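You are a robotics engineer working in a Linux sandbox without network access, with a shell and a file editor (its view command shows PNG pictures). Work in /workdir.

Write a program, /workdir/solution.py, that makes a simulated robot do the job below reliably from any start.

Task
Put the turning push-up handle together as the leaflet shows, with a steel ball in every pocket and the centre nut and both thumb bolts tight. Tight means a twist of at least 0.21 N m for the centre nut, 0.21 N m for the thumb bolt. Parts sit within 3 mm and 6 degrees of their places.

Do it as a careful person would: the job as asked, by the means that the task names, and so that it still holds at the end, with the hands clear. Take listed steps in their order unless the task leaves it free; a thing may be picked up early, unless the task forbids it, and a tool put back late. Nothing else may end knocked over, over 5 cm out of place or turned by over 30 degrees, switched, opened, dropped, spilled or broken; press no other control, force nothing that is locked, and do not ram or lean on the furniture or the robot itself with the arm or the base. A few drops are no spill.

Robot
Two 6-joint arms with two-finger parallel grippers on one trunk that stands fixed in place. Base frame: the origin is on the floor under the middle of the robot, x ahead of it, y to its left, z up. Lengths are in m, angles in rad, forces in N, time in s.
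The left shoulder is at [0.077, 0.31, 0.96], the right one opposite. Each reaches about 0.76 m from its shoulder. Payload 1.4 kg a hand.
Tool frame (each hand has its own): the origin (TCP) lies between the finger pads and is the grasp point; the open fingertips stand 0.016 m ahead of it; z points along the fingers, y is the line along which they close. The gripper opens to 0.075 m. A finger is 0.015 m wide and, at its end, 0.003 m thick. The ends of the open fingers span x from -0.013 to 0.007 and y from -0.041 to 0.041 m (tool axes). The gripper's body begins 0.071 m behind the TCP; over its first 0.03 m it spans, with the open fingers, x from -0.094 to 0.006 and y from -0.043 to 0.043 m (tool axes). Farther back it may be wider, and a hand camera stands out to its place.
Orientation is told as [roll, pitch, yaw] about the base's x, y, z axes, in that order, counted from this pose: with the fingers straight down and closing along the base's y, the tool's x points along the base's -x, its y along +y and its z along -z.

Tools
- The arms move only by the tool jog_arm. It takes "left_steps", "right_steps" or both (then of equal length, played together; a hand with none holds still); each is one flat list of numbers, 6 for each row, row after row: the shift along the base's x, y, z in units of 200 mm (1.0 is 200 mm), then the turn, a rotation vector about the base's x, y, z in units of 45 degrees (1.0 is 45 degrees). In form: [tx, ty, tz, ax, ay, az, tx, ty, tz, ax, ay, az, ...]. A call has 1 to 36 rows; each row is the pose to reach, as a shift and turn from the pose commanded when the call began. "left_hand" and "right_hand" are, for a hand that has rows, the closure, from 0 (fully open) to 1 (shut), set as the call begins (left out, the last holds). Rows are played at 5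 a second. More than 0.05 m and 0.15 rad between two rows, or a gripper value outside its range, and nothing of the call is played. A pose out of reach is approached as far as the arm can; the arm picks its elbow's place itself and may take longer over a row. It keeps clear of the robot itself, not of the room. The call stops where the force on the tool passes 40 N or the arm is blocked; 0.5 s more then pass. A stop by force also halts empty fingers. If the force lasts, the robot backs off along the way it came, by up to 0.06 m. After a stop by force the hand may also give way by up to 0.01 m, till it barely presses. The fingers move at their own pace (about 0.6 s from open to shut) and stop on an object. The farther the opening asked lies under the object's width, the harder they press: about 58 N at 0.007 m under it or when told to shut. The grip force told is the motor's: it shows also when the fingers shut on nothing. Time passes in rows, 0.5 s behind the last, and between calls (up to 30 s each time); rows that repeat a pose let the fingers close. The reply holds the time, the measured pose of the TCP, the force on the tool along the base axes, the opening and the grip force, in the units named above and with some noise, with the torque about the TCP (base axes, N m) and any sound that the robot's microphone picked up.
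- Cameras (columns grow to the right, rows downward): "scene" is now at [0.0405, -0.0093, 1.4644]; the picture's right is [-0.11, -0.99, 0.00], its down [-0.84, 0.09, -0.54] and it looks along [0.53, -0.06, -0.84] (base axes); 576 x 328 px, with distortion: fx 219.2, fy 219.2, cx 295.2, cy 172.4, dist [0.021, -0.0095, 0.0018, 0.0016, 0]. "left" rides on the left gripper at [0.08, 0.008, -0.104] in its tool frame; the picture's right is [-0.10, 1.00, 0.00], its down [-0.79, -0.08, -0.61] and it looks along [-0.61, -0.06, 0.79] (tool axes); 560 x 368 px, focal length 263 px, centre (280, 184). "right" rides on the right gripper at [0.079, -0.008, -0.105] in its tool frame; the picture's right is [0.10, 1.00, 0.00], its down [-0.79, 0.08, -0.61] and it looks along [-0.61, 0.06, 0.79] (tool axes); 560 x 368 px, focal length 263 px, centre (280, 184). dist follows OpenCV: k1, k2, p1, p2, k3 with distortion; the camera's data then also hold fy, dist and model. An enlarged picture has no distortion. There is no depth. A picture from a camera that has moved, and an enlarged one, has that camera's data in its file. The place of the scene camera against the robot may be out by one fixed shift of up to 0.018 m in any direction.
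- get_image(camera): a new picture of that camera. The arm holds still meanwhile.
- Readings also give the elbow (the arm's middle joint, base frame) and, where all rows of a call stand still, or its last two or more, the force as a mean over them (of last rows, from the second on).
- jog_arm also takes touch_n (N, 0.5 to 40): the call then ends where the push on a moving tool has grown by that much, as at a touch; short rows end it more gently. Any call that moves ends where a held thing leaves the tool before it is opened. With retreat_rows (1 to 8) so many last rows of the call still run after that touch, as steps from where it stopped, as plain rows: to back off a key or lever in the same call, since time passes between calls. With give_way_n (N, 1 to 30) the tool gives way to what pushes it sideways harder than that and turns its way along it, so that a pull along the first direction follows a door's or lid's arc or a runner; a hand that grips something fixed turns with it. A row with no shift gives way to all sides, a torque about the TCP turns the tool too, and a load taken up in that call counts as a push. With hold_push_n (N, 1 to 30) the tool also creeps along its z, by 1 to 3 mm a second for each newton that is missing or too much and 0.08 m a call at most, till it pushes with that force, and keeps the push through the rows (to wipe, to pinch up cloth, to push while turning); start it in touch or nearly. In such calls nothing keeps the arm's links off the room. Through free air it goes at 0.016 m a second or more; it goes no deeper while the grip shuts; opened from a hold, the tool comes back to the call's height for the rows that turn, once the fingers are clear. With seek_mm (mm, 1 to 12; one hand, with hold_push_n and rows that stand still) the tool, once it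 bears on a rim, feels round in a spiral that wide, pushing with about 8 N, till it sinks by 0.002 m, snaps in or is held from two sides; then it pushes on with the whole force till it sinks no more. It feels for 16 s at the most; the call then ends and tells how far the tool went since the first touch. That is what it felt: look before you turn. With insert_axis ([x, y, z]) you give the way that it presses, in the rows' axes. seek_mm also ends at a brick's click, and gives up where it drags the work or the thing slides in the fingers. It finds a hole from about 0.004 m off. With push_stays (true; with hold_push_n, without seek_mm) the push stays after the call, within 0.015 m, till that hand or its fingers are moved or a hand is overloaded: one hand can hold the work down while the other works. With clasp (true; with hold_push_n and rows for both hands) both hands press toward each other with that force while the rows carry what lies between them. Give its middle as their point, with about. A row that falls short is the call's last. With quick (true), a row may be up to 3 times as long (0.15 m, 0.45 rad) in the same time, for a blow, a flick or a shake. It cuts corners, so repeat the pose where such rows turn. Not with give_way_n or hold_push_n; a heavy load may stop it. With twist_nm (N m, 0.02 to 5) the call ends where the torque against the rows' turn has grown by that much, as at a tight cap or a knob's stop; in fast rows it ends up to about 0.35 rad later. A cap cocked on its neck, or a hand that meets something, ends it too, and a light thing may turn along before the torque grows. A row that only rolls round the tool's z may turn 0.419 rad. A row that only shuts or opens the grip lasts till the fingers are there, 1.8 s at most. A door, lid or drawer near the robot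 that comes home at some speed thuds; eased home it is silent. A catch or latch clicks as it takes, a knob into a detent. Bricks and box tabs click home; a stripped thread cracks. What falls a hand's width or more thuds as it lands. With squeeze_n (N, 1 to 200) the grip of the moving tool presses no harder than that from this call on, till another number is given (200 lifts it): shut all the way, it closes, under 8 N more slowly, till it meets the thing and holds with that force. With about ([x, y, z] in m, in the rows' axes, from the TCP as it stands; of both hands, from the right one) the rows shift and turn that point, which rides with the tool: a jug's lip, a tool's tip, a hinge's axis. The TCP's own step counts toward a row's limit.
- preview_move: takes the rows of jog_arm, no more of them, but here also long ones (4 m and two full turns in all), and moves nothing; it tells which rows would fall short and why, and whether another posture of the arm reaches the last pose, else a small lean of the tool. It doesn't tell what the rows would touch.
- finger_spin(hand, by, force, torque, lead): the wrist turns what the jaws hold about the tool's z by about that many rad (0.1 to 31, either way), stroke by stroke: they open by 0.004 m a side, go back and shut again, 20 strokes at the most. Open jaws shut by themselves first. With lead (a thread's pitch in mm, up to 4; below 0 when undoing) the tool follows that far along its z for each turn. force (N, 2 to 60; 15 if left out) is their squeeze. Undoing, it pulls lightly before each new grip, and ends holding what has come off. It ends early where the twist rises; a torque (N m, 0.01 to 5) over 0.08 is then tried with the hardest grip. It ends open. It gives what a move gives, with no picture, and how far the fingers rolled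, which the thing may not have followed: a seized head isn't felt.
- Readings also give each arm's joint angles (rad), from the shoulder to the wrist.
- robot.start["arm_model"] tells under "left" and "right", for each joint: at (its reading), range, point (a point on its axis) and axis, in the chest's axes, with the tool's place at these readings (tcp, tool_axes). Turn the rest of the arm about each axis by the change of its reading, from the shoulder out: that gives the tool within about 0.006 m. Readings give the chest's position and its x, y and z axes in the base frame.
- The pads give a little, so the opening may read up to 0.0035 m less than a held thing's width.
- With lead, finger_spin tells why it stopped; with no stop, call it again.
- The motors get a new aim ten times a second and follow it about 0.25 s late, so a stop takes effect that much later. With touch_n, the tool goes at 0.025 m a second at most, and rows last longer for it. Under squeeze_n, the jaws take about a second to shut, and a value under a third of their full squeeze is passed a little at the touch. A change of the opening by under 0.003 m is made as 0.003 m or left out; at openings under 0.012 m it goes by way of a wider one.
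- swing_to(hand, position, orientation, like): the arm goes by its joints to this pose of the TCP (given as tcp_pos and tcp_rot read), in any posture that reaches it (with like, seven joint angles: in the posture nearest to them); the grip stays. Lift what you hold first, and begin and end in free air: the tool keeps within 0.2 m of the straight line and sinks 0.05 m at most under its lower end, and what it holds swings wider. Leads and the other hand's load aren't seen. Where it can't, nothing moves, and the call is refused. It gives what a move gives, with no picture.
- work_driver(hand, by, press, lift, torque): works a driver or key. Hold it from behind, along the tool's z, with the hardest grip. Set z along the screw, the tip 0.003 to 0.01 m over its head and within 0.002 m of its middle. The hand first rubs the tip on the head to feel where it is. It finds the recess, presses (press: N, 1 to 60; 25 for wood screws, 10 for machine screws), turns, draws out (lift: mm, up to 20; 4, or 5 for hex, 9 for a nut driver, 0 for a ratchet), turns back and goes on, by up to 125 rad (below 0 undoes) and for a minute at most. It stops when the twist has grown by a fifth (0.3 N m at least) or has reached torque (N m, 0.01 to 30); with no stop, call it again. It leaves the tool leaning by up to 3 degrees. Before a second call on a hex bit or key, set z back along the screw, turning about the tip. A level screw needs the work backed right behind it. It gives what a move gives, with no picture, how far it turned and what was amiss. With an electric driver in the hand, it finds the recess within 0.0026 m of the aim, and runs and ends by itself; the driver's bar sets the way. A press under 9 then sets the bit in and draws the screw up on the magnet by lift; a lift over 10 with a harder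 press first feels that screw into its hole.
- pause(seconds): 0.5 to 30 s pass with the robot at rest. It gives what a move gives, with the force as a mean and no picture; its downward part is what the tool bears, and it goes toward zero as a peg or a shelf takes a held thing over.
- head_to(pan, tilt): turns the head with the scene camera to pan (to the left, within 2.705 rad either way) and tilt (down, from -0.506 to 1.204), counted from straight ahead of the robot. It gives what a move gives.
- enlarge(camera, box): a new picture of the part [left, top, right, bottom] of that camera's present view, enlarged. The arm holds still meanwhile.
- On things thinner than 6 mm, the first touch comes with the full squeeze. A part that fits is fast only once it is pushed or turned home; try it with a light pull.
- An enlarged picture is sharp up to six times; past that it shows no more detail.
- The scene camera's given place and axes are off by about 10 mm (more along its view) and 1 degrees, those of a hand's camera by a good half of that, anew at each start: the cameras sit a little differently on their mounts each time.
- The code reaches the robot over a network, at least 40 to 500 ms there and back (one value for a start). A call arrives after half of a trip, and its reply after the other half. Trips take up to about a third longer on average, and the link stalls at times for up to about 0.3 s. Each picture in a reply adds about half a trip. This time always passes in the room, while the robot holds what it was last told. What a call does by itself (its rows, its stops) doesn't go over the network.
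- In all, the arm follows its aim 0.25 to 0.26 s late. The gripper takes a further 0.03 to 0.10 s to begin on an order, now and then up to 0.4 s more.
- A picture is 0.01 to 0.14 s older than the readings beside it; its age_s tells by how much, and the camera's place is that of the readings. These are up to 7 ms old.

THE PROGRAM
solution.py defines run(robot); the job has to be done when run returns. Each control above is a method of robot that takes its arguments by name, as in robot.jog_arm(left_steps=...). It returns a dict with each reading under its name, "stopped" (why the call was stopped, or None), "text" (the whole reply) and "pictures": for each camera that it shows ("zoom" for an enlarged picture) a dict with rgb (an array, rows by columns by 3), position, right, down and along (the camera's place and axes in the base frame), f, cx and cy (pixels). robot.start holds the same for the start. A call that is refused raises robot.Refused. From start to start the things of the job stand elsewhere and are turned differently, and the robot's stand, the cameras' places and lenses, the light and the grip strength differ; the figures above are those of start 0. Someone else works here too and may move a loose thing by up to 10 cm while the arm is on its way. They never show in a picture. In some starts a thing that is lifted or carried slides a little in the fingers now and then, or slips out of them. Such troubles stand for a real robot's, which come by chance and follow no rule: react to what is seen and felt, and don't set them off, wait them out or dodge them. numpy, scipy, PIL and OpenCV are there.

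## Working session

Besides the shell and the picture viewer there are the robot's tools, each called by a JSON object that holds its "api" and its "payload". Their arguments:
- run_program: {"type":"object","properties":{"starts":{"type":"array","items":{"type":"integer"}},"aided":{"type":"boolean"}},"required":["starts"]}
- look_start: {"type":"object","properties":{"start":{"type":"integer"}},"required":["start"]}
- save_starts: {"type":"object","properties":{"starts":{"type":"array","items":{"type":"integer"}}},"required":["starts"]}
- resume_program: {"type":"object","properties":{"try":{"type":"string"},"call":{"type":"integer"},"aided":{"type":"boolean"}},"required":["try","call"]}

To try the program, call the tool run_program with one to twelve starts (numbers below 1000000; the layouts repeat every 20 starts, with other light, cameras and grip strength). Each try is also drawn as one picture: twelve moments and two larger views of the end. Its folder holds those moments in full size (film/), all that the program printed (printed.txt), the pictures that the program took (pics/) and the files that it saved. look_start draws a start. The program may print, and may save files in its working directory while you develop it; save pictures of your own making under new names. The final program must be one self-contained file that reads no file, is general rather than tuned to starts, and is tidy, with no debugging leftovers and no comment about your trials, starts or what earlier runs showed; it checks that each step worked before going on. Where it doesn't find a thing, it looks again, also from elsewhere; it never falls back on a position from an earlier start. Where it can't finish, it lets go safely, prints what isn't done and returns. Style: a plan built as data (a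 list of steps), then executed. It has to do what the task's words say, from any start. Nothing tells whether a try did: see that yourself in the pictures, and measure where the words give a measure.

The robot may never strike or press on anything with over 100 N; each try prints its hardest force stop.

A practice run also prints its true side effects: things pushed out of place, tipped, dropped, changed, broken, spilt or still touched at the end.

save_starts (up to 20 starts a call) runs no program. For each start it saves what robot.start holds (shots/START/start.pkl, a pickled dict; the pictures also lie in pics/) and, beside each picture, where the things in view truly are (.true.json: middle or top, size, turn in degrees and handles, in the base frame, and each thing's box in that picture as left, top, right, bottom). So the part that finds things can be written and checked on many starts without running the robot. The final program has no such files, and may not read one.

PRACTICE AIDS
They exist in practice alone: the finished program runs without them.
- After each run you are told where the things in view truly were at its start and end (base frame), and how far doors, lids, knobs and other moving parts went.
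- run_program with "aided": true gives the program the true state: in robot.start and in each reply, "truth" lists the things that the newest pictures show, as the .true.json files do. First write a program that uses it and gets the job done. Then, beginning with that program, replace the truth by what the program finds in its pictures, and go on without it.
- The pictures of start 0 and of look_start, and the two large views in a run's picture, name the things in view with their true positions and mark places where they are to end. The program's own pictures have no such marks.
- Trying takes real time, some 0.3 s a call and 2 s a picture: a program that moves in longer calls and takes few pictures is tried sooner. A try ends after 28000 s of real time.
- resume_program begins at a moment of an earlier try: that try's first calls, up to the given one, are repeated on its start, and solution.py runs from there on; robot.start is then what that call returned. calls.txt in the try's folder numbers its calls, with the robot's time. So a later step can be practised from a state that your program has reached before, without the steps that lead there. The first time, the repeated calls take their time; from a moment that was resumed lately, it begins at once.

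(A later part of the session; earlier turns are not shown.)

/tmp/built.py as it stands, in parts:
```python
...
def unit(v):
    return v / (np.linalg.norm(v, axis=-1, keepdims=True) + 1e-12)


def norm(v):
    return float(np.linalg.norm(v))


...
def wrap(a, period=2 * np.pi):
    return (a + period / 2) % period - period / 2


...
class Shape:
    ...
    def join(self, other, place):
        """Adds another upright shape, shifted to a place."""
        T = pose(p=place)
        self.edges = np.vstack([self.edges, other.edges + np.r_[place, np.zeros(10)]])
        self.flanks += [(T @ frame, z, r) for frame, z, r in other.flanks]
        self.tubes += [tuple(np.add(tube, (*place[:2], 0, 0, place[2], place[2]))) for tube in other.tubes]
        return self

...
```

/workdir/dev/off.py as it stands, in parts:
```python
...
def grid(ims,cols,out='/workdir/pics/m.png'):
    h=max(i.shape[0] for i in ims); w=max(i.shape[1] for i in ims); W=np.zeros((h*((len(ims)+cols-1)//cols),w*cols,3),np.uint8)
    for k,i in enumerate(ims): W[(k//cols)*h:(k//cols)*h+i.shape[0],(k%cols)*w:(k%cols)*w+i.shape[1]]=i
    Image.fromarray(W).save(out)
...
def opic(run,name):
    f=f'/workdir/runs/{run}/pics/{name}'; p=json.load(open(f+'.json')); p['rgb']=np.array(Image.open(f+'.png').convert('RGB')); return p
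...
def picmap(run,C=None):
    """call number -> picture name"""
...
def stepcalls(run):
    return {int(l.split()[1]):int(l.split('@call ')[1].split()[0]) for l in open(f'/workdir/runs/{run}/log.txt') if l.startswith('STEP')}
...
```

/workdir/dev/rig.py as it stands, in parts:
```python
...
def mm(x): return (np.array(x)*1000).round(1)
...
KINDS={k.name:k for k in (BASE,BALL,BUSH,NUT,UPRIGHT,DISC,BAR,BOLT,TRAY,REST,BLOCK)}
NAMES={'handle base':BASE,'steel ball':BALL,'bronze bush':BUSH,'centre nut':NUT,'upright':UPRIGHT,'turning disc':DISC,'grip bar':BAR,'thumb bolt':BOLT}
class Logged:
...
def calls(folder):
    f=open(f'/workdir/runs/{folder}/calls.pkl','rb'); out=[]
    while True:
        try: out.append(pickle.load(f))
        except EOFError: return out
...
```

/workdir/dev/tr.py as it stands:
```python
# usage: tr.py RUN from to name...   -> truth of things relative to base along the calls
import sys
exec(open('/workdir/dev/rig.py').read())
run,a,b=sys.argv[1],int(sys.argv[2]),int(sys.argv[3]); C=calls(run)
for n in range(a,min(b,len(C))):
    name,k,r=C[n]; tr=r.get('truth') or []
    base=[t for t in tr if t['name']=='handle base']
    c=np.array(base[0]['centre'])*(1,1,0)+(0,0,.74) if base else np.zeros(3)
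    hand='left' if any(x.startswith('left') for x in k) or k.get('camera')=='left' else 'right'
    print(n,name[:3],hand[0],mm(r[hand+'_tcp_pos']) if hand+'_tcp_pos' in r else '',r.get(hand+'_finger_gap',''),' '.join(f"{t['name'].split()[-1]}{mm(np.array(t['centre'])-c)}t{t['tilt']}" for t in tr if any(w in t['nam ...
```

```bash
cd /workdir; python dev/tr.py 051_start3 800 1000 bolt bar upright disc | cut -c1-260 | awk 'length($0)>60' | head -70
```

```text
800 jog l [396.7 180.1 881. ] 0.0424 disc[ 0.  1. 41.]t0 bar[ -1.   1. 108.]t0 upright[30. 47. 75.]t0 upright[-32. -45.  75.]t0 bolt[30. 47. 87.]t0
801 jog l [399.2 178.5 879.6] 0.0424 disc[ 0.  1. 41.]t0 bar[ -1.   1. 108.]t0 upright[30. 47. 75.]t0 upright[-32. -45.  75.]t0 bolt[30. 47. 87.]t0
802 jog l [396.9 179.6 876.6] 0.0424 disc[ 0.  1. 41.]t0 bar[ -1.   1. 108.]t0 upright[30. 47. 75.]t0 upright[-32. -45.  75.]t0 bolt[30. 47. 87.]t0
803 jog l [396.9 179.1 876.8] 0.0276 disc[ 0.  1. 41.]t0 bar[ -1.   1. 108.]t0 upright[30. 47. 75.]t0 upright[-32. -45.  75.]t0 bolt[30. 47. 87.]t0
804 jog l [397.8 180.5 878.2] 0.0276 disc[ 0.  1. 41.]t0 bar[ -1.   1. 108.]t0 upright[30. 47. 75.]t0 upright[-32. -44.  75.]t0 bolt[31. 47. 87.]t0
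805 jog l [398.2 181.2 878.5] 0.0416 disc[ 0.  1. 41.]t0 bar[ -1.   0. 108.]t0 upright[30. 46. 75.]t0 upright[-32. -45.  75.]t0 bolt[31. 47. 87.]t0
806 jog l [396.4 180.1 881.4] 0.0416 disc[ 0.  1. 41.]t0 bar[ -1.   0. 108.]t0 upright[30. 46. 75.]t0 upright[-32. -45.  75.]t0 bolt[31. 47. 87.]t0
807 jog l [397.3 178.9 880. ] 0.0416 disc[ 0.  1. 41.]t0 bar[ -1.   0. 108.]t0 upright[30. 46. 75.]t0 upright[-32. -45.  75.]t0 bolt[31. 47. 87.]t0
808 jog l [397.6 178.8 878.4] 0.0416 disc[ 0.  1. 41.]t0 bar[ -1.   0. 108.]t0 upright[30. 46. 75.]t0 upright[-32. -45.  75.]t0 bolt[31. 47. 87.]t0
809 jog l [397.6 178.8 876.8] 0.0276 disc[ 0.  1. 41.]t0 bar[ -1.   0. 108.]t0 upright[30. 46. 75.]t0 upright[-32. -45.  75.]t0 bolt[31. 47. 87.]t0
810 jog l [398.5 180.1 878.5] 0.0276 disc[ 0.  2. 41.]t0 bar[ -1.   0. 108.]t0 upright[31. 46. 75.]t0 upright[-32. -44.  75.]t0 bolt[31. 47. 87.]t0
811 jog l [398.4 180.3 878.5] 0.0416 disc[ 0.  2. 41.]t0 bar[ -1.   0. 108.]t0 upright[31. 46. 75.]t0 upright[-32. -44.  75.]t0 bolt[31. 47. 87.]t0
812 jog l [397.  179.6 881.4] 0.0416 disc[ 0.  2. 41.]t0 bar[ -1.   0. 108.]t0 upright[31. 46. 75.]t0 upright[-32. -44.  75.]t0 bolt[31. 47. 87.]t0
813 enl l   disc[ 0.  2. 41.]t0 bar[ -1.   0. 108.]t0 upright[31. 46. 75.]t0 upright[-32. -44.  75.]t0 bolt[31. 47. 87.]t0
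814 jog l [397.4 179.3 879.5] 0.0416 disc[ 0.  2. 41.]t0 bar[ -1.   0. 108.]t0 upright[31. 46. 75.]t0 upright[-32. -44.  75.]t0 bolt[31. 47. 87.]t0
815 jog l [398.8 178.9 879.2] 0.0416 disc[ 0.  2. 41.]t0 bar[ -1.   0. 108.]t0 upright[31. 46. 75.]t0 upright[-32. -44.  75.]t0 bolt[31. 47. 87.]t0
816 jog l [398.3 178.6 877.1] 0.0416 disc[ 0.  2. 41.]t0 bar[ -1.   0. 108.]t0 upright[31. 46. 75.]t0 upright[-32. -44.  75.]t0 bolt[31. 47. 87.]t0
817 jog l [397.5 178.6 875.7] 0.0277 disc[ 0.  2. 41.]t0 bar[ -1.   0. 108.]t0 upright[30. 46. 75.]t0 upright[-32. -44.  75.]t0 bolt[31. 47. 87.]t0
818 jog l [397.6 179.8 877.7] 0.0277 disc[ 0.  2. 41.]t0 bar[ -3.   1. 108.]t1 upright[31. 46. 75.]t1 upright[-33. -44.  75.]t1 bolt[31. 47. 87.]t0
819 jog l [398.6 181.3 878. ] 0.0417 disc[ 0.  1. 41.]t0 bar[ -2.   1. 108.]t0 upright[31. 46. 75.]t0 upright[-33. -44.  75.]t0 bolt[31. 47. 87.]t0
820 jog l [397.5 179.5 880.1] 0.0417 disc[ 0.  1. 41.]t0 bar[ -2.   1. 108.]t0 upright[31. 46. 75.]t0 upright[-33. -44.  75.]t0 bolt[31. 47. 87.]t0
821 enl l   disc[ 0.  1. 41.]t0 bar[ -2.   1. 108.]t0 upright[31. 46. 75.]t0 upright[-33. -44.  75.]t0 bolt[31. 47. 87.]t0
822 jog l [397.6 178.8 877. ] 0.0417 disc[ 0.  1. 41.]t0 bar[ -2.   1. 108.]t0 upright[31. 46. 75.]t0 upright[-33. -44.  75.]t0 bolt[31. 47. 87.]t0
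823 jog l [397.7 178.5 876.6] 0.0272 disc[ 0.  1. 41.]t0 bar[ -2.   1. 108.]t0 upright[31. 46. 75.]t0 upright[-33. -44.  75.]t0 bolt[31. 47. 87.]t0
824 jog l [397.2 178.4 876.1] 0.0272 disc[ 0.  1. 41.]t0 bar[ -2.   1. 108.]t0 upright[31. 46. 75.]t0 upright[-33. -44.  75.]t0 bolt[31. 47. 87.]t0
825 jog l [397.1 178.7 875.6] 0.0272 disc[ 0.  1. 41.]t0 bar[ -2.   1. 108.]t0 upright[31. 46. 75.]t0 upright[-33. -44.  75.]t0 bolt[31. 47. 86.]t0
826 jog l [397.1 179.8 875.7] 0.0272 disc[ 0.  1. 41.]t0 bar[ -2.   1. 108.]t0 upright[31. 46. 75.]t0 upright[-33. -44.  75.]t0 bolt[31. 47. 86.]t0
827 jog l [397.1 178.9 875.7] 0.0272 disc[ 0.  1. 41.]t0 bar[ -2.   1. 108.]t0 upright[31. 46. 75.]t0 upright[-33. -44.  75.]t0 bolt[31. 47. 86.]t0
828 jog l [397.5 179.1 875.6] 0.0272 disc[ 0.  1. 41.]t0 bar[ -2.   1. 108.]t0 upright[31. 46. 75.]t0 upright[-33. -44.  75.]t0 bolt[31. 47. 86.]t0
829 jog l [397.6 179.5 875.6] 0.0272 disc[ 0.  1. 41.]t0 bar[ -2.   1. 108.]t0 upright[31. 46. 75.]t0 upright[-33. -44.  75.]t0 bolt[31. 47. 86.]t0
830 jog l [397.5 179.1 875.7] 0.0272 disc[ 0.  1. 41.]t0 bar[ -2.   1. 108.]t0 upright[31. 46. 75.]t0 upright[-33. -44.  75.]t0 bolt[31. 47. 86.]t0
831 jog l [397.5 179.  875.8] 0.0272 disc[ 0.  1. 41.]t0 bar[ -2.   1. 108.]t0 upright[31. 46. 75.]t0 upright[-33. -44.  75.]t0 bolt[31. 47. 86.]t0
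832 jog l [397.6 179.5 875.7] 0.0272 disc[ 0.  1. 41.]t0 bar[ -2.   1. 108.]t0 upright[31. 46. 75.]t0 upright[-33. -44.  75.]t0 bolt[31. 47. 86.]t0
833 jog l [397.8 178.6 876.8] 0.0272 disc[ 0.  1. 41.]t0 bar[ -2.   1. 108.]t0 upright[31. 46. 75.]t0 upright[-33. -44.  75.]t0 bolt[31. 47. 86.]t0
834 jog l [397.7 178.6 876.8] 0.0423 disc[ 0.  1. 41.]t0 bar[ -2.   1. 108.]t0 upright[31. 46. 75.]t0 upright[-33. -44.  75.]t0 bolt[31. 47. 86.]t0
835 jog l [397.9 178.5 879.9] 0.0423 disc[ 0.  1. 41.]t0 bar[ -2.   1. 108.]t0 upright[31. 46. 75.]t0 upright[-33. -44.  75.]t0 bolt[31. 47. 86.]t0
836 enl l   disc[ 0.  1. 41.]t0 bar[ -2.   1. 108.]t0 upright[31. 46. 75.]t0 upright[-33. -44.  75.]t0 bolt[31. 47. 86.]t0
837 jog l [395.8 178.5 876.5] 0.0423 disc[ 0.  1. 41.]t0 bar[ -2.   1. 108.]t0 upright[31. 46. 75.]t0 upright[-33. -44.  75.]t0 bolt[31. 47. 86.]t0
838 jog l [397.7 179.  877.6] 0.0423 disc[ 0.  1. 41.]t0 bar[ -2.   1. 108.]t0 upright[31. 46. 75.]t0 upright[-33. -44.  75.]t0 bolt[31. 47. 86.]t0
839 jog l [398.4 178.9 877.5] 0.0423 disc[ 0.  1. 41.]t0 bar[ -2.   1. 108.]t0 upright[31. 46. 75.]t0 upright[-33. -44.  75.]t0 bolt[31. 47. 86.]t0
840 jog l [398.9 178.6 877.9] 0.0279 disc[ 0.  2. 41.]t0 bar[ -2.   1. 108.]t0 upright[31. 46. 75.]t0 upright[-33. -44.  75.]t0 bolt[32. 47. 86.]t0
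841 jog l [398.9 180.2 879.2] 0.0279 disc[ 0.  2. 41.]t0 bar[ -2.   1. 108.]t0 upright[31. 46. 75.]t0 upright[-33. -44.  75.]t0 bolt[32. 47. 86.]t0
842 jog l [399.6 180.5 878. ] 0.0419 disc[ 0.  2. 41.]t0 bar[ -2.   1. 108.]t0 upright[31. 46. 75.]t0 upright[-33. -44.  75.]t0 bolt[32. 47. 86.]t0
843 jog l [397.1 178.6 879.7] 0.0419 disc[ 0.  2. 41.]t0 bar[ -2.   1. 108.]t0 upright[31. 46. 75.]t0 upright[-33. -44.  75.]t0 bolt[32. 47. 86.]t0
844 jog l [398.2 178.6 877.2] 0.0419 disc[ 0.  2. 41.]t0 bar[ -2.   1. 108.]t0 upright[31. 46. 75.]t0 upright[-33. -44.  75.]t0 bolt[32. 47. 86.]t0
845 jog l [398.  178.2 875.9] 0.0279 disc[ 0.  2. 41.]t0 bar[ -2.   1. 108.]t0 upright[31. 46. 75.]t0 upright[-33. -44.  75.]t0 bolt[31. 47. 86.]t0
846 jog l [399.1 178.1 876.2] 0.0279 disc[ 0.  2. 41.]t0 bar[ -2.   1. 108.]t0 upright[32. 45. 75.]t0 upright[-34. -43.  75.]t0 bolt[32. 46. 86.]t0
847 jog l [398.4 178.5 875.7] 0.0419 disc[ 0.  2. 41.]t0 bar[ -2.   1. 108.]t0 upright[32. 45. 75.]t0 upright[-34. -43.  75.]t0 bolt[32. 46. 86.]t0
848 jog l [397.9 180.  878.8] 0.0419 disc[ 0.  2. 41.]t0 bar[ -2.   1. 108.]t0 upright[32. 45. 75.]t0 upright[-34. -43.  75.]t0 bolt[32. 46. 86.]t0
849 enl l   disc[ 0.  2. 41.]t0 bar[ -2.   1. 108.]t0 upright[32. 45. 75.]t0 upright[-34. -43.  75.]t0 bolt[32. 46. 86.]t0
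850 jog l [396.8 179.1 877.1] 0.0419 disc[ 0.  2. 41.]t0 bar[ -2.   1. 108.]t0 upright[32. 45. 75.]t0 upright[-34. -43.  75.]t0 bolt[32. 46. 86.]t0
851 jog l [399.1 178.6 879.1] 0.0419 disc[ 0.  2. 41.]t0 bar[ -2.   1. 108.]t0 upright[32. 45. 75.]t0 upright[-34. -43.  75.]t0 bolt[32. 46. 86.]t0
852 jog l [399.6 177.1 878.7] 0.0419 disc[ 0.  2. 41.]t0 bar[ -2.   1. 108.]t0 upright[32. 45. 75.]t0 upright[-34. -43.  75.]t0 bolt[32. 46. 86.]t0
853 jog l [398.8 177.2 875. ] 0.0419 disc[ 0.  2. 41.]t0 bar[ -2.   1. 108.]t0 upright[32. 45. 75.]t0 upright[-34. -43.  75.]t0 bolt[32. 46. 86.]t0
854 jog l [398.9 177.4 875. ] 0.0276 disc[ 0.  2. 41.]t0 bar[ -2.   1. 108.]t0 upright[32. 45. 75.]t0 upright[-34. -43.  75.]t0 bolt[32. 46. 86.]t0
855 jog l [398.8 178.2 874.6] 0.0276 disc[ 0.  2. 41.]t0 bar[ -2.   1. 108.]t0 upright[32. 45. 75.]t0 upright[-34. -43.  75.]t0 bolt[32. 46. 86.]t0
856 jog l [398.7 178.7 874.1] 0.0276 disc[ 0.  2. 41.]t0 bar[ -2.   1. 108.]t0 upright[32. 45. 75.]t0 upright[-34. -43.  75.]t0 bolt[32. 46. 86.]t0
857 jog l [399.1 178.3 874.1] 0.0276 disc[ 0.  2. 41.]t0 bar[ -2.   1. 108.]t0 upright[32. 45. 75.]t0 upright[-35. -42.  75.]t0 bolt[33. 46. 86.]t0
858 jog l [399.2 178.6 874.2] 0.0276 disc[ 0.  2. 41.]t0 bar[ -2.   1. 108.]t0 upright[32. 45. 75.]t0 upright[-35. -42.  75.]t0 bolt[33. 46. 86.]t0
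859 jog l [398.7 179.  874. ] 0.0276 disc[ 0.  2. 41.]t0 bar[ -2.   1. 108.]t0 upright[33. 45. 75.]t0 upright[-35. -42.  75.]t0 bolt[33. 45. 86.]t0
860 jog l [397.7 177.9 873.8] 0.0276 disc[-1.  2. 41.]t0 bar[ -2.   1. 108.]t0 upright[33. 45. 75.]t0 upright[-35. -42.  75.]t0 bolt[33. 45. 86.]t0
861 jog l [398.2 178.6 874. ] 0.0276 disc[-1.  2. 41.]t0 bar[ -3.   2. 108.]t0 upright[33. 45. 75.]t0 upright[-36. -42.  76.]t0 bolt[33. 45. 86.]t0
862 jog l [397.8 178.4 874. ] 0.0276 disc[-1.  2. 41.]t0 bar[ -3.   2. 108.]t0 upright[33. 45. 75.]t0 upright[-36. -42.  75.]t0 bolt[33. 45. 86.]t0
863 jog l [397.9 179.  874. ] 0.0276 disc[-1.  2. 41.]t0 bar[ -3.   2. 108.]t0 upright[33. 44. 75.]t0 upright[-36. -41.  76.]t0 bolt[33. 45. 86.]t0
864 jog l [397.6 179.1 874. ] 0.0274 disc[-1.  2. 41.]t0 bar[ -3.   2. 108.]t0 upright[33. 44. 75.]t0 upright[-37. -41.  76.]t0 bolt[33. 45. 86.]t0
865 jog l [397.2 178.8 874.1] 0.0274 disc[-1.  1. 41.]t0 bar[ -3.   1. 108.]t0 upright[33. 43. 75.]t0 upright[-37. -42.  75.]t0 bolt[33. 44. 86.]t0
866 jog l [397.1 179.  874.1] 0.0274 disc[ 0.  1. 41.]t0 bar[ -2.   1. 108.]t0 upright[34. 43. 75.]t0 upright[-36. -42.  76.]t0 bolt[34. 44. 86.]t0
867 jog l [396.9 178.5 874.1] 0.0274 disc[-1.  1. 41.]t0 bar[ -3.   1. 108.]t0 upright[34. 43. 75.]t0 upright[-37. -41.  76.]t0 bolt[34. 44. 86.]t0
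868 jog l [398.9 177.3 875.4] 0.0274 disc[-1.  1. 41.]t0 bar[ -3.   1. 108.]t0 upright[33. 43. 75.]t0 upright[-37. -42.  76.]t0 bolt[34. 44. 86.]t0
869 jog l [397.  178.5 874.4] 0.0424 disc[-1.  1. 41.]t0 bar[ -3.   1. 108.]t0 upright[33. 43. 75.]t0 upright[-37. -42.  75.]t0 bolt[34. 44. 86.]t0
```

```bash
cd /workdir; python dev/tr.py 051_start3 880 1002 bolt bar upright disc | cut -c1-260 | awk 'length($0)>60' | awk '{k=$0; sub(/^[^d]*disc/,"",k); if(k!=p) print; p=k}' | sed 's/  */ /g' | head -70; cat dev/off.py | head -60
```

```text
880 jog r [ 510.8 -182.7 775.5] 0.0445 disc[-1. 1. 41.]t0 bar[ -3. 1. 108.]t0 upright[33. 43. 75.]t0 upright[-37. -42. 75.]t0 bolt[34. 44. 86.]t0
899 jog r [327.1 93.4 923.9] 0.0279 disc[-1. 1. 41.]t0 bar[ -3. 1. 108.]t0 upright[33. 43. 75.]t0 upright[-37. -42. 75.]t0 bolt[-38. -42. 134.]t2 bolt[34. 44. 86.]t0
900 jog r [327. 94.5 926.9] 0.0279 disc[-1. 1. 41.]t0 bar[ -3. 1. 108.]t0 upright[33. 43. 75.]t0 upright[-37. -42. 75.]t0 bolt[-37. -42. 137.]t2 bolt[34. 44. 86.]t0
901 jog r [327.3 95.1 927.6] 0.045 disc[-1. 1. 41.]t0 bar[ -3. 1. 108.]t0 upright[33. 43. 75.]t0 upright[-37. -42. 75.]t0 bolt[-35. -42. 90.]t0 bolt[34. 44. 86.]t0
917 jog r [326.5 102. 889.1] 0.0276 disc[-1. 1. 41.]t0 bar[ -3. 1. 108.]t0 upright[34. 43. 75.]t0 upright[-37. -42. 75.]t0 bolt[-36. -42. 90.]t0 bolt[34. 44. 86.]t0
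918 jog r [325.7 104.2 888.9] 0.0276 disc[-1. 1. 41.]t0 bar[ -3. 0. 108.]t0 upright[34. 43. 76.]t0 upright[-37. -42. 75.]t0 bolt[-36. -42. 90.]t0 bolt[34. 43. 86.]t0
919 jog r [325.2 103.8 888.5] 0.0415 disc[-1. 1. 41.]t0 bar[ -3. 0. 108.]t0 upright[34. 43. 75.]t0 upright[-37. -42. 75.]t0 bolt[-36. -42. 90.]t0 bolt[34. 43. 86.]t0
924 jog r [324.9 104.2 887.3] 0.0277 disc[-1. 1. 41.]t0 bar[ -3. 0. 108.]t0 upright[34. 42. 76.]t0 upright[-37. -42. 75.]t0 bolt[-36. -42. 89.]t0 bolt[34. 43. 86.]t0
925 jog r [324. 104.5 887.2] 0.0417 disc[-1. 1. 41.]t0 bar[ -3. 0. 108.]t0 upright[34. 43. 75.]t0 upright[-37. -42. 75.]t0 bolt[-36. -42. 89.]t0 bolt[34. 43. 86.]t0
930 jog r [323.6 104.2 885.5] 0.0276 disc[-1. 2. 41.]t0 bar[ -3. 1. 108.]t0 upright[34. 43. 76.]t0 upright[-37. -41. 75.]t0 bolt[-36. -41. 89.]t0 bolt[34. 44. 86.]t0
931 jog r [324.3 105.5 885.3] 0.0276 disc[-1. 2. 41.]t0 bar[ -3. 1. 108.]t0 upright[34. 43. 75.]t0 upright[-38. -40. 75.]t0 bolt[-37. -40. 89.]t0 bolt[34. 44. 86.]t0
938 jog r [324. 103.1 887.1] 0.0277 disc[-1. 2. 41.]t0 bar[ -3. 1. 108.]t0 upright[34. 43. 76.]t0 upright[-38. -41. 75.]t0 bolt[-37. -40. 89.]t0 bolt[34. 44. 86.]t0
939 jog r [323.1 105.7 886. ] 0.0276 disc[-1. 2. 41.]t0 bar[ -3. 1. 108.]t0 upright[34. 43. 75.]t0 upright[-38. -40. 75.]t0 bolt[-37. -40. 89.]t0 bolt[34. 44. 86.]t0
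945 jog r [323.3 104. 885.8] 0.0277 disc[-1. 2. 41.]t0 bar[ -3. 1. 108.]t0 upright[34. 43. 75.]t0 upright[-38. -40. 75.]t0 bolt[-37. -40. 89.]t0 bolt[34. 43. 86.]t0
946 jog r [322.4 106.3 885.2] 0.0276 disc[-1. 2. 41.]t0 bar[ -3. 1. 108.]t0 upright[34. 43. 75.]t0 upright[-38. -40. 75.]t0 bolt[-37. -40. 88.]t0 bolt[35. 43. 86.]t0
951 jog r [322.8 103.9 884.8] 0.0277 disc[-1. 2. 41.]t0 bar[ -3. 1. 108.]t0 upright[34. 42. 75.]t0 upright[-38. -40. 75.]t0 bolt[-37. -40. 88.]t0 bolt[35. 43. 86.]t0
952 jog r [322.2 106.3 884.7] 0.0277 disc[ 0. 1. 41.]t0 bar[ -2. 1. 108.]t0 upright[36. 42. 75.]t0 upright[-38. -40. 75.]t0 bolt[-37. -39. 88.]t0 bolt[36. 43. 86.]t0
953 jog r [322.2 106.3 885.4] 0.0417 disc[ 0. 2. 41.]t0 bar[ -2. 1. 108.]t0 upright[36. 42. 75.]t0 upright[-38. -40. 75.]t0 bolt[-37. -39. 88.]t0 bolt[36. 43. 86.]t0
956 jog r [322.1 102.5 884. ] 0.0417 disc[ 0. 1. 41.]t0 bar[ -2. 1. 108.]t0 upright[36. 42. 75.]t0 upright[-38. -40. 75.]t0 bolt[-37. -39. 88.]t0 bolt[36. 43. 86.]t0
957 jog r [322.7 104.6 886.1] 0.0417 disc[ 0. 1. 41.]t0 bar[ -2. 1. 108.]t0 upright[36. 42. 75.]t0 upright[-38. -40. 75.]t0 bolt[-37. -40. 88.]t0 bolt[36. 43. 86.]t0
958 jog r [321.8 105.3 885.4] 0.0277 disc[ 0. 1. 41.]t0 bar[ -2. 1. 108.]t0 upright[36. 42. 75.]t0 upright[-38. -40. 75.]t0 bolt[-37. -40. 88.]t0 bolt[36. 42. 86.]t0
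959 jog r [322.5 106.5 884.7] 0.0277 disc[-1. 1. 41.]t0 bar[ -2. 1. 108.]t0 upright[36. 42. 75.]t0 upright[-39. -39. 75.]t0 bolt[-38. -39. 88.]t0 bolt[36. 42. 86.]t0
965 jog r [321.9 104.3 884.6] 0.0278 disc[-1. 1. 41.]t0 bar[ -3. 1. 108.]t0 upright[36. 41. 75.]t0 upright[-39. -40. 75.]t0 bolt[-38. -39. 88.]t0 bolt[36. 42. 86.]t0
966 jog r [320.6 106. 884.5] 0.0278 disc[-1. 1. 41.]t0 bar[ -2. 1. 108.]t0 upright[37. 41. 75.]t0 upright[-39. -39. 75.]t0 bolt[-38. -39. 88.]t0 bolt[37. 41. 86.]t0
972 jog r [320.8 105.3 886.4] 0.0274 disc[-1. 1. 41.]t0 bar[ -2. 1. 108.]t0 upright[37. 41. 75.]t0 upright[-39. -39. 75.]t0 bolt[-38. -38. 88.]t0 bolt[37. 41. 86.]t0
973 jog r [320.4 105.4 885.5] 0.0274 disc[-1. 1. 41.]t0 bar[ -2. 1. 108.]t0 upright[37. 41. 75.]t0 upright[-39. -39. 75.]t0 bolt[-38. -39. 88.]t0 bolt[37. 41. 86.]t0
974 jog r [320.3 105.2 884.8] 0.0274 disc[-1. 1. 41.]t0 bar[ -3. 1. 108.]t0 upright[37. 40. 75.]t0 upright[-40. -39. 75.]t0 bolt[-39. -38. 88.]t0 bolt[37. 41. 86.]t0
975 jog r [320. 105.5 884.8] 0.0274 disc[ 0. 1. 41.]t0 bar[ -2. 1. 108.]t0 upright[37. 40. 75.]t0 upright[-40. -38. 75.]t0 bolt[-39. -38. 88.]t0 bolt[38. 41. 86.]t0
977 jog r [320.9 104.4 884.2] 0.0274 disc[-1. 1. 41.]t0 bar[ -3. 1. 108.]t0 upright[37. 40. 75.]t0 upright[-40. -38. 75.]t0 bolt[-39. -38. 87.]t0 bolt[38. 41. 86.]t0
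979 jog r [320.8 104.1 884.4] 0.0274 disc[-1. 1. 41.]t0 bar[ -2. 1. 108.]t0 upright[37. 40. 75.]t0 upright[-40. -38. 75.]t0 bolt[-39. -38. 87.]t0 bolt[38. 40. 86.]t0
980 jog r [320. 104.6 884.6] 0.0274 disc[-1. 1. 41.]t0 bar[ -2. 1. 108.]t0 upright[38. 40. 75.]t0 upright[-40. -38. 75.]t0 bolt[-39. -38. 87.]t0 bolt[38. 40. 86.]t0
982 jog r [320.5 104.1 884.6] 0.0274 disc[-1. 1. 41.]t0 bar[ -3. 1. 108.]t0 upright[38. 40. 76.]t0 upright[-40. -38. 75.]t0 bolt[-39. -38. 87.]t0 bolt[38. 40. 86.]t0
985 jog r [320.5 104.2 884.5] 0.0274 disc[-1. 1. 41.]t0 bar[ -3. 1. 108.]t0 upright[38. 39. 76.]t0 upright[-41. -38. 75.]t0 bolt[-40. -38. 87.]t0 bolt[38. 40. 86.]t0
986 jog r [320.3 104.3 884.5] 0.0274 disc[ 0. 1. 41.]t0 bar[ -2. 1. 108.]t0 upright[38. 39. 76.]t0 upright[-41. -38. 75.]t0 bolt[-40. -38. 87.]t0 bolt[38. 40. 86.]t0
987 jog r [320.3 104.2 884.3] 0.0274 disc[ 0. 1. 41.]t0 bar[ -2. 1. 108.]t0 upright[38. 39. 76.]t0 upright[-41. -38. 75.]t0 bolt[-40. -37. 87.]t0 bolt[39. 40. 86.]t0
988 jog r [320. 104.6 884. ] 0.0274 disc[ 0. 1. 41.]t0 bar[ -2. 0. 108.]t0 upright[39. 38. 76.]t0 upright[-41. -37. 75.]t0 bolt[-40. -37. 87.]t0 bolt[40. 39. 86.]t0
989 jog r [320. 104.3 883.7] 0.0274 disc[ 0. 1. 41.]t0 bar[ -2. 0. 108.]t0 upright[39. 38. 76.]t0 upright[-41. -37. 75.]t0 bolt[-40. -37. 87.]t0 bolt[40. 38. 86.]t0
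990 jog r [319.9 104.2 883.6] 0.0274 disc[ 0. 1. 41.]t0 bar[ -2. 0. 108.]t0 upright[40. 37. 76.]t0 upright[-41. -37. 75.]t0 bolt[-40. -37. 87.]t0 bolt[40. 38. 86.]t0
991 jog r [319.8 104.6 883.6] 0.0274 disc[-1. 1. 41.]t0 bar[ -3. 0. 108.]t0 upright[40. 37. 76.]t0 upright[-43. -36. 75.]t0 bolt[-42. -36. 87.]t0 bolt[40. 37. 86.]t0
992 jog r [319.8 104.6 883.6] 0.0274 disc[-1. 0. 41.]t0 bar[ -2. 0. 108.]t0 upright[40. 36. 76.]t0 upright[-43. -37. 75.]t0 bolt[-42. -36. 87.]t0 bolt[40. 37. 86.]t0
993 jog r [319.7 104.8 883.6] 0.0273 disc[ 0. 0. 41.]t0 bar[ -2. 0. 108.]t0 upright[40. 36. 76.]t0 upright[-43. -36. 75.]t0 bolt[-42. -36. 87.]t0 bolt[41. 37. 86.]t0
994 jog r [319.5 105. 883.5] 0.0273 disc[ 0. 0. 41.]t0 bar[ -2. 0. 108.]t0 upright[41. 36. 76.]t0 upright[-43. -36. 75.]t0 bolt[-42. -36. 87.]t1 bolt[41. 36. 86.]t0
995 jog r [319.4 104.7 883.8] 0.0273 disc[ 0. 0. 41.]t0 bar[ -2. -1. 108.]t0 upright[41. 35. 76.]t0 upright[-43. -36. 75.]t0 bolt[-42. -36. 87.]t1 bolt[41. 36. 86.]t0
996 jog r [319. 106.9 886.5] 0.0273 disc[ 0. 0. 41.]t0 bar[ -2. -1. 108.]t0 upright[41. 35. 76.]t0 upright[-43. -36. 75.]t0 bolt[-42. -36. 87.]t1 bolt[41. 36. 87.]t0
997 jog r [317.2 104.4 885.6] 0.0423 disc[ 0. 0. 41.]t0 bar[ -2. 0. 108.]t0 upright[41. 35. 76.]t0 upright[-43. -36. 75.]t0 bolt[-42. -36. 88.]t0 bolt[42. 36. 86.]t0
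exec(open('/workdir/dev/rig.py').read())
from PIL import Image
def grid(ims,cols,out='/workdir/pics/m.png'):
    h=max(i.shape[0] for i in ims); w=max(i.shape[1] for i in ims); W=np.zeros((h*((len(ims)+cols-1)//cols),w*cols,3),np.uint8)
    for k,i in enumerate(ims): W[(k//cols)*h:(k//cols)*h+i.shape[0],(k%cols)*w:(k%cols)*w+i.shape[1]]=i
    Image.fromarray(W).save(out)
def draw(v,items,k=1,screens=(),text='',gamma=1):
    im=cv2.resize(v.rgb,None,fx=k,fy=k,interpolation=cv2.INTER_CUBIC)
    if gamma!=1: im=(255*(im/255.)**gamma).astype(np.uint8)
    for i,(sh,T) in enumerate(items):
        P,uv,n=v.trace(sh,T,screens,5)
        for u in uv: cv2.circle(im,tuple(np.round((u+.5)*k-.5).astype(int).tolist()),1 if k>1 else 0,[(0,255,0),(0,255,255),(255,255,0)][i%3],-1)
    if text: cv2.putText(im,text,(4,14),0,0.45,(255,255,0),1)
    return im
def opic(run,name):
    f=f'/workdir/runs/{run}/pics/{name}'; p=json.load(open(f+'.json')); p['rgb']=np.array(Image.open(f+'.png').convert('RGB')); return p
def oarm(st,h):
    a=Arm.__new__(Arm); a.hand=h; a.load=a.grip=a.way=None; a.told_mount=st[h][2]; a.aim=st[h][1]; a.f=263.1; a.frame=np.array([560,368]); a.assume(st[h][0]); return a
def oview(run,name,a,gap):
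    v=View(opic(run,name)); a.read=v.read=v.told@inv(a.told_mount); v.tool=a.tool; v.camera=v.tool@a.mount; v.screens=[(finger_shape(gap)[1],v.tool)]; return v
def ostate(run,name='state.pkl'): return pickle.load(open(f'/workdir/runs/{run}/{name}','rb'))
def names(run): return [os.path.basename(f)[:-4] for f in sorted(glob.glob(f'/workdir/runs/{run}/pics/*.png'),key=lambda f:int(f.split('/')[-1].split('_')[0]))]
def picmap(run,C=None):
    """call number -> picture name"""
    C=C or calls(run); N=[n for n in names(run) if not n.startswith('000')]; out={}; i=0
    for n,(name,k,r) in enumerate(C):
        if n and r.get('pictures'):
            for c,p in r['pictures'].items():
                while i<len(N):
                    j=json.load(open(f'/workdir/runs/{run}/pics/{N[i]}.json')); i+=1
                    if np.allclose(j['position'],p['position']) and abs(j['cx']-p['cx'])<.01 and abs(j['f']-p['f'])<.1: out[n]=N[i-1]; break
    return out
def stepcalls(run):
    return {int(l.split()[1]):int(l.split('@call ')[1].split()[0]) for l in open(f'/workdir/runs/{run}/log.txt') if l.startswith('STEP')}
def cview(run,C,PM,n,bench):
    h=C[n][1]['camera']; a=bench.arms[h=='right']; gap=next(C[m][2][h+'_finger_gap'] for m in range(n,-1,-1) if h+'_finger_gap' in C[m][2])
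    return oview(run,PM[n],a,gap),a
```

```bash
cd /workdir; cat > dev/t40.py <<'E'
exec(open('/workdir/dev/off.py').read())
ims=[]
for run in ('051_start3','051_start4','051_start1'):
    C=calls(run); PM=picmap(run,C); S=stepcalls(run)
    ks=[n for n in PM if S[19]<n<S[20]]
    ke=[n for n in PM if n>S[20]]
    for n in (ks[1],ke[-2],ke[-1]):
        ims.append(opic(run,PM[n])['rgb'])
grid(ims,3)
E
python dev/t40.py
```

```text
(no output)
```

View /workdir/pics/m.png

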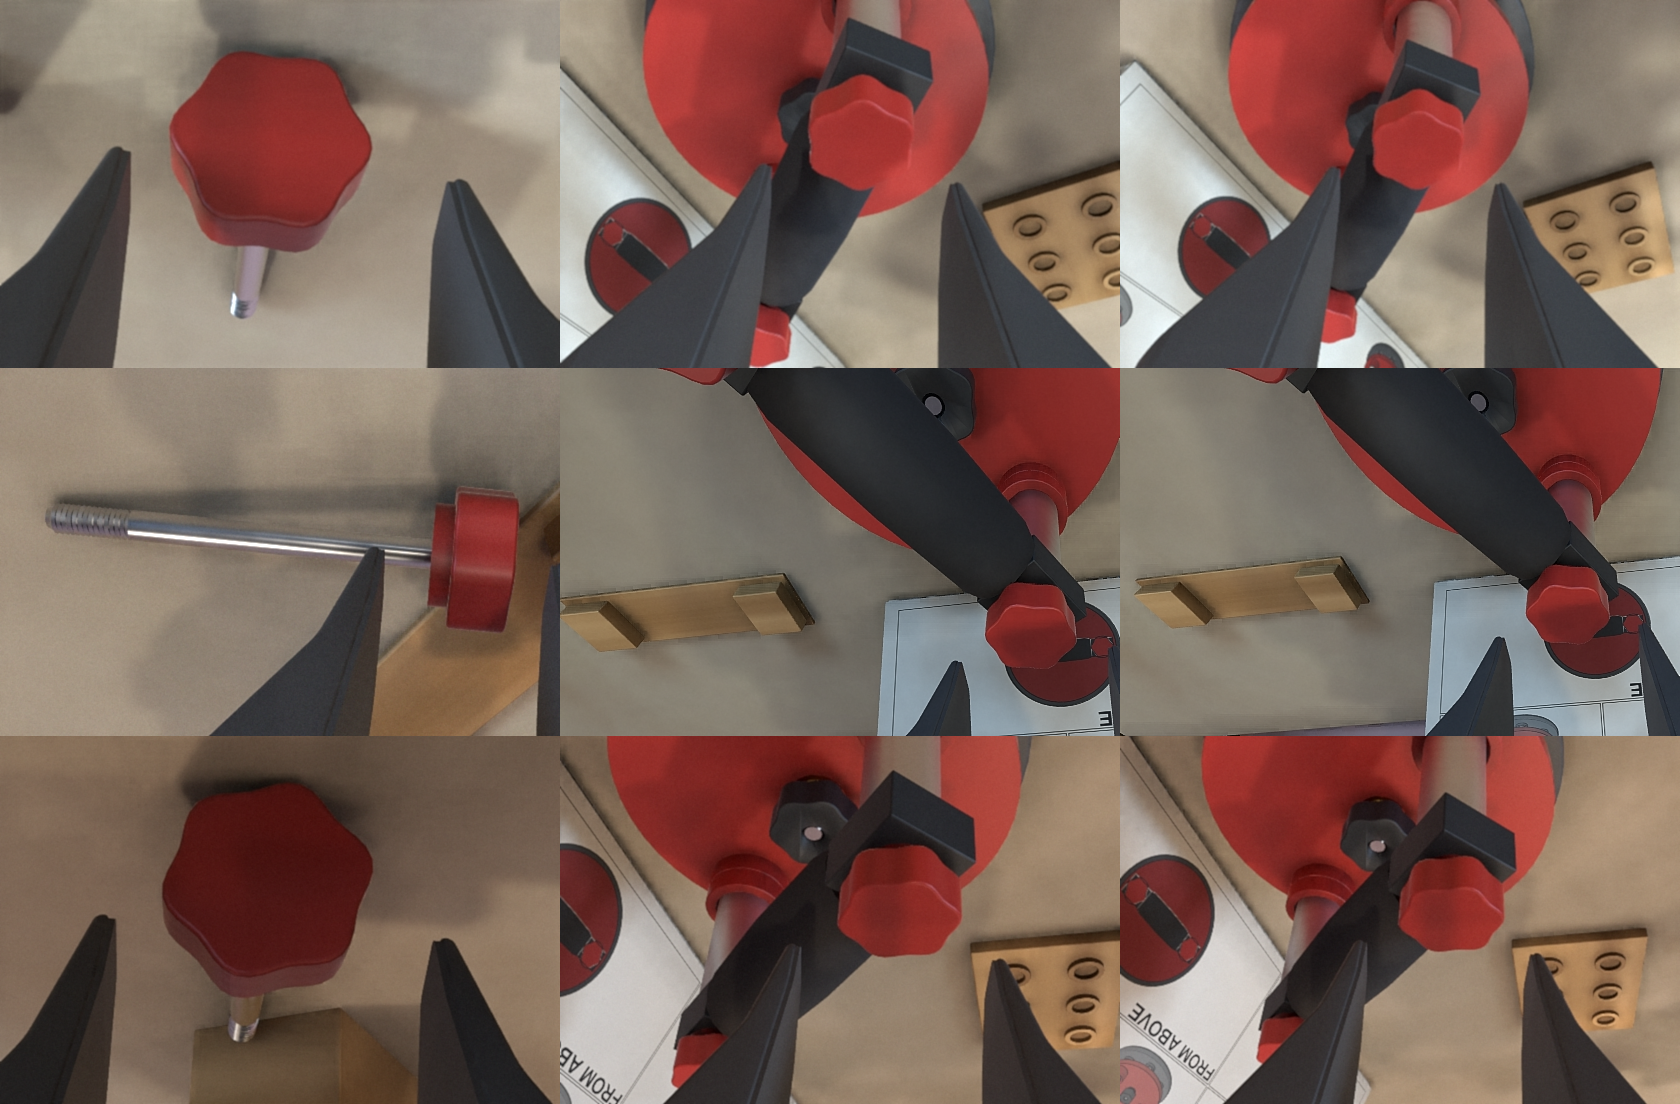

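```bash
cd /workdir; cat > dev/t41.py <<'E'
exec(open('/workdir/dev/off.py').read())
C=calls('051_start3')
for t in C[-1][2]['truth']:
    if t['name'] in ('grip bar','thumb bolt','upright','turning disc'): print(t)
for s in (1,5,6,9,2,3,4,10,13):
    run=f'051_start{s}'; C=calls(run); S=stepcalls(run)
    def st(n):
        while not C[n][2].get('truth'): n-=1
        tr=C[n][2]['truth']; d=[t for t in tr if t['name']=='turning disc'][0]; c=np.array(d['centre']); b=[t for t in tr if t['name']=='grip bar'][0]
        ups=[np.array(t['centre']) for t in tr if t['name']=='upright']
        bo=[t for t in tr if t['name']=='thumb bolt' and norm((np.array(t['centre'])-c)[:2])<.07]
        ax=unit((np.array(min(bo,key=lambda t:t['centre'][2])['centre'])-c)*(1,1,0)); R=np.array([ax,np.cross(EZ,ax),EZ])
        f=lambda p:mm(R@(np.array(p)-c))
        return f"bar{f(b['centre'])}t{b['tilt']} dturn {wrap(np.radians(b['turn']-d['turn']),np.pi)/DEG:.0f} "+' '.join(f"u{f(u)}" for u in sorted(ups,key=lambda u:-f(u)[0]))+' '+' '.join(f"b{f(t['centre'])}t{t['tilt']}" for t in sorted(bo,key=lambda t:-f(t['centre'])[0]))
    print(s)
    for n in (S[18],S[19],S[20],len(C)-1):
        try: print('  ',' '.join(st(n).split()))
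        except Exception as e: print('  ',repr(e))
E
python dev/t41.py
```

```text
{'name': 'turning disc', 'centre': [0.366, 0.132, 0.781], 'size': [0.148, 0.148, 0.026], 'yaw': -139.0, 'tilt': 0, 'foot_top_z': [0.768, 0.794]}
{'name': 'grip bar', 'centre': [0.364, 0.132, 0.848], 'size': [0.14, 0.033, 0.033], 'yaw': -139.0, 'tilt': 0, 'foot_top_z': [0.831, 0.865]}
{'name': 'upright', 'centre': [0.407, 0.167, 0.816], 'size': [0.022, 0.022, 0.061], 'yaw': -16.0, 'tilt': 0, 'foot_top_z': [0.785, 0.846]}
{'name': 'upright', 'centre': [0.323, 0.096, 0.815], 'size': [0.022, 0.022, 0.061], 'yaw': -174.0, 'tilt': 0, 'foot_top_z': [0.785, 0.846]}
{'name': 'thumb bolt', 'centre': [0.324, 0.096, 0.828], 'size': [0.029, 0.029, 0.091], 'yaw': 122.0, 'tilt': 0, 'foot_top_z': [0.782, 0.873]}
{'name': 'thumb bolt', 'centre': [0.408, 0.168, 0.826], 'size': [0.029, 0.029, 0.091], 'yaw': -115.0, 'tilt': 0, 'foot_top_z': [0.781, 0.872]}
1
   KeyError('turn')
   KeyError('turn')
   KeyError('turn')
   KeyError('turn')
5
   KeyError('turn')
   KeyError('turn')
   KeyError('turn')
   KeyError('turn')
6
   KeyError('turn')
   KeyError('turn')
   KeyError('turn')
   KeyError('turn')
9
   KeyError('turn')
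   KeyError('turn')
   KeyError('turn')
   KeyError('turn')
2
   KeyError('turn')
   KeyError('turn')
   KeyError('turn')
   KeyError('turn')
3
   KeyError('turn')
   KeyError('turn')
   KeyError('turn')
   KeyError('turn')
4
   KeyError('turn')
   KeyError('turn')
   KeyError('turn')
   KeyError('turn')
10
   KeyError('turn')
   KeyError('turn')
   KeyError('turn')
   KeyError('turn')
13
   KeyError('turn')
   KeyError('turn')
   KeyError('turn')
   KeyError('turn')
```

```bash
cd /workdir; sed -i "s/\['turn'\]/['yaw']/g" dev/t41.py; sed -i "s/t{b\['tilt'\]}/t{b['tilt']} z{b['foot_top_z']}/" dev/t41.py; python dev/t41.py | tail -45
```

```text
1
   bar[ 0.9 0.4 67. ]t0 z[0.831, 0.865] dturn 0 u[55.5 0.4 35. ] u[-54.6 -0. 34. ] b[54.6 -0. 49. ]t0
   bar[ 0.8 0.6 67. ]t0 z[0.831, 0.864] dturn 0 u[55.2 0.8 34. ] u[-54.4 -0.2 34. ] b[55.8 -0. 45. ]t0
   bar[ 0.8 0.6 67. ]t0 z[0.831, 0.864] dturn 0 u[55.2 0.8 34. ] u[-54.4 -0.2 34. ] b[55.8 -0. 45. ]t0 b[-54.4 -0.2 49. ]t0
   bar[ 0. 0. 67.]t0 z[0.831, 0.864] dturn 1 u[55.2 0. 34. ] u[-54.4 -0.7 34. ] b[55.2 0. 45. ]t0 b[-55.9 -0.7 45. ]t0
5
   bar[ 0.8 0.7 67. ]t0 z[0.831, 0.864] dturn 0 u[54.6 -0. 34. ] u[-53.9 -0.8 34. ] b[54.6 -0. 49. ]t0
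   bar[ 0.6 0.8 67. ]t0 z[0.831, 0.865] dturn 0 u[55.2 -0.6 34. ] u[-54.4 -0. 35. ] b[54.4 0. 45. ]t0
   bar[ 0.6 0.8 67. ]t0 z[0.831, 0.865] dturn -1 u[55.2 -0.6 34. ] u[-54.6 1.4 35. ] b[54.4 0. 45. ]t0 b[-55.2 0.6 49. ]t0
   bar[ 0. 0. 67.]t0 z[0.831, 0.864] dturn 0 u[54.1 1.1 34. ] u[-55. 1. 34.] b[55.1 0. 45. ]t0 b[-55.1 0. 45. ]t0
6
   bar[-0. 1.4 67. ]t0 z[0.831, 0.864] dturn 0 u[55.2 -0. 34. ] u[-53.8 1.4 34. ] b[55.2 -0. 49. ]t0
   bar[ 0.6 0.8 67. ]t0 z[0.831, 0.864] dturn 1 u[54.8 1.4 34. ] u[-55. -0. 34.] b[55. -0. 45.]t0
   bar[ 0.6 0.8 67. ]t0 z[0.831, 0.865] dturn 1 u[54.8 1.4 34. ] u[-55. -0. 34.] b[55. -0. 45.]t0 b[-55.6 -0.8 49. ]t0
   bar[ 0. 0. 67.]t0 z[0.831, 0.864] dturn 1 u[55.1 1. 34. ] u[-55.1 -1. 34. ] b[55.1 -0. 45. ]t0 b[-55.1 0. 45. ]t0
9
   bar[ 0.6 0.8 67. ]t0 z[0.831, 0.864] dturn 1 u[55.6 0.8 34. ] u[-55.6 -0.8 34. ] b[55. -0. 49.]t0
   bar[ 0.5 0.9 67. ]t0 z[0.831, 0.864] dturn -1 u[55.9 0.9 34. ] u[-54.5 1.8 34. ] b[55.5 -0. 45. ]t0
   bar[ 0.5 0.9 67. ]t0 z[0.831, 0.864] dturn -1 u[55.5 -0. 34. ] u[-55. 0.9 34. ] b[55.5 -0. 45. ]t0 b[-55. 0.9 49. ]t0
   bar[-0.2 -1. 67. ]t0 z[0.831, 0.864] dturn -1 u[54.6 -1. 34. ] u[-54.9 -1. 34. ] b[54.7 -0. 45. ]t0 b[-54.9 -1. 45. ]t0
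2
   bar[-0.7 0.7 67. ]t0 z[0.831, 0.864] dturn -1 u[54.5 0.7 34. ] u[-55.2 0. 34. ] b[55.2 -0. 49. ]t0
   bar[-1.1 1.9 67. ]t0 z[0.831, 0.865] dturn 0 u[54.9 0. 34. ] u[-55.2 1.4 35. ] b[54.9 0. 45. ]t0
   bar[-1.1 1.9 67. ]t0 z[0.831, 0.865] dturn 0 u[54.4 -0.8 34. ] u[-56. 1.9 34. ] b[54.9 0. 45. ]t0 b[-55.2 1.4 49. ]t0
   bar[-1.3 -0.6 67. ]t0 z[0.831, 0.864] dturn 1 u[54.4 0.3 34. ] u[-55.7 -0.9 34. ] b[55.4 0. 45. ]t0 b[-54.8 -1.3 46. ]t0
3
   bar[-0.9 -0.5 67. ]t0 z[0.831, 0.864] dturn 0 u[55.2 -0. 34. ] u[-55.8 0.9 34. ] b[55.2 -0. 49. ]t0
   bar[-1.3 1.6 67. ]t0 z[0.831, 0.864] dturn -1 u[54. 0.1 34. ] u[-56.1 0.8 34. ] b[55.4 0. 45. ]t0
   bar[-1.3 1.6 67. ]t0 z[0.831, 0.864] dturn -1 u[54. 0.1 34. ] u[-56.1 0.8 34. ] b[55.4 0. 45. ]t0 b[-54.8 -0.8 49. ]t0
   bar[-1.5 1.3 67. ]t0 z[0.831, 0.865] dturn 0 u[53.9 -0.1 35. ] u[-56.1 0.7 34. ] b[55.3 -0. 45. ]t0 b[-55.3 0. 47. ]t0
4
   bar[ 0.6 -0.8 67. ]t0 z[0.831, 0.864] dturn 0 u[54.8 -0. 34. ] u[-54.8 -0. 34. ] b[54.8 -0. 49. ]t0
   bar[-1.4 1.4 67. ]t0 z[0.831, 0.864] dturn 0 u[54.4 0.7 34. ] u[-55.9 0.7 34. ] b[55.2 0. 45. ]t0
   bar[-1.4 1.4 67. ]t0 z[0.831, 0.864] dturn 0 u[54.4 0.7 34. ] u[-55.9 0.7 34. ] b[55.2 0. 45. ]t0 b[-55.9 0.7 49. ]t0
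   bar[-0.9 0.5 67. ]t0 z[0.831, 0.865] dturn 0 u[54.4 0.5 35. ] u[-55.8 -0.9 34. ] b[55.2 -0. 45. ]t0 b[-54.4 -0.5 47. ]t0
10
   bar[ 1.1 -0.8 67. ]t0 z[0.831, 0.864] dturn -1 u[55.6 0. 34. ] u[-53.5 -0.7 34. ] b[55.6 0. 49. ]t0
   bar[-1.8 1.4 67. ]t0 z[0.831, 0.864] dturn 0 u[54.1 0.9 34. ] u[-56.8 0. 34. ] b[54.6 0. 45. ]t0
   bar[-1.8 1.4 67. ]t0 z[0.831, 0.864] dturn 0 u[54.1 0.9 34. ] u[-56.8 0. 34. ] b[54.6 0. 45. ]t0 b[-55.9 0.5 49. ]t0
   bar[-2. 1. 67.]t0 z[0.831, 0.864] dturn 1 u[53.6 0.8 34. ] u[-56.4 -0.4 34. ] b[54.2 0. 45. ]t0 b[-55.6 0.2 47. ]t0
13
   bar[-1.4 0.3 67. ]t0 z[0.831, 0.864] dturn 1 u[54.7 0.9 34. ] u[-55.2 -0. 34. ] b[55.2 -0. 49. ]t0
   bar[-2.4 1.8 67. ]t0 z[0.831, 0.865] dturn -1 u[53.6 -0.2 34. ] u[-56. 2. 34.] b[55. 0. 45.]t0
   bar[-2.4 1.8 67. ]t0 z[0.831, 0.864] dturn -1 u[53.6 0.6 34. ] u[-56. 1.2 34. ] b[54.4 0. 45. ]t0 b[-55.2 0.6 49. ]t0
   bar[-1.8 0.9 67. ]t0 z[0.831, 0.864] dturn -1 u[54.6 -0. 34. ] u[-55. 1.3 34. ] b[54.6 -0. 45. ]t0 b[-55.5 0.4 47. ]t0
```

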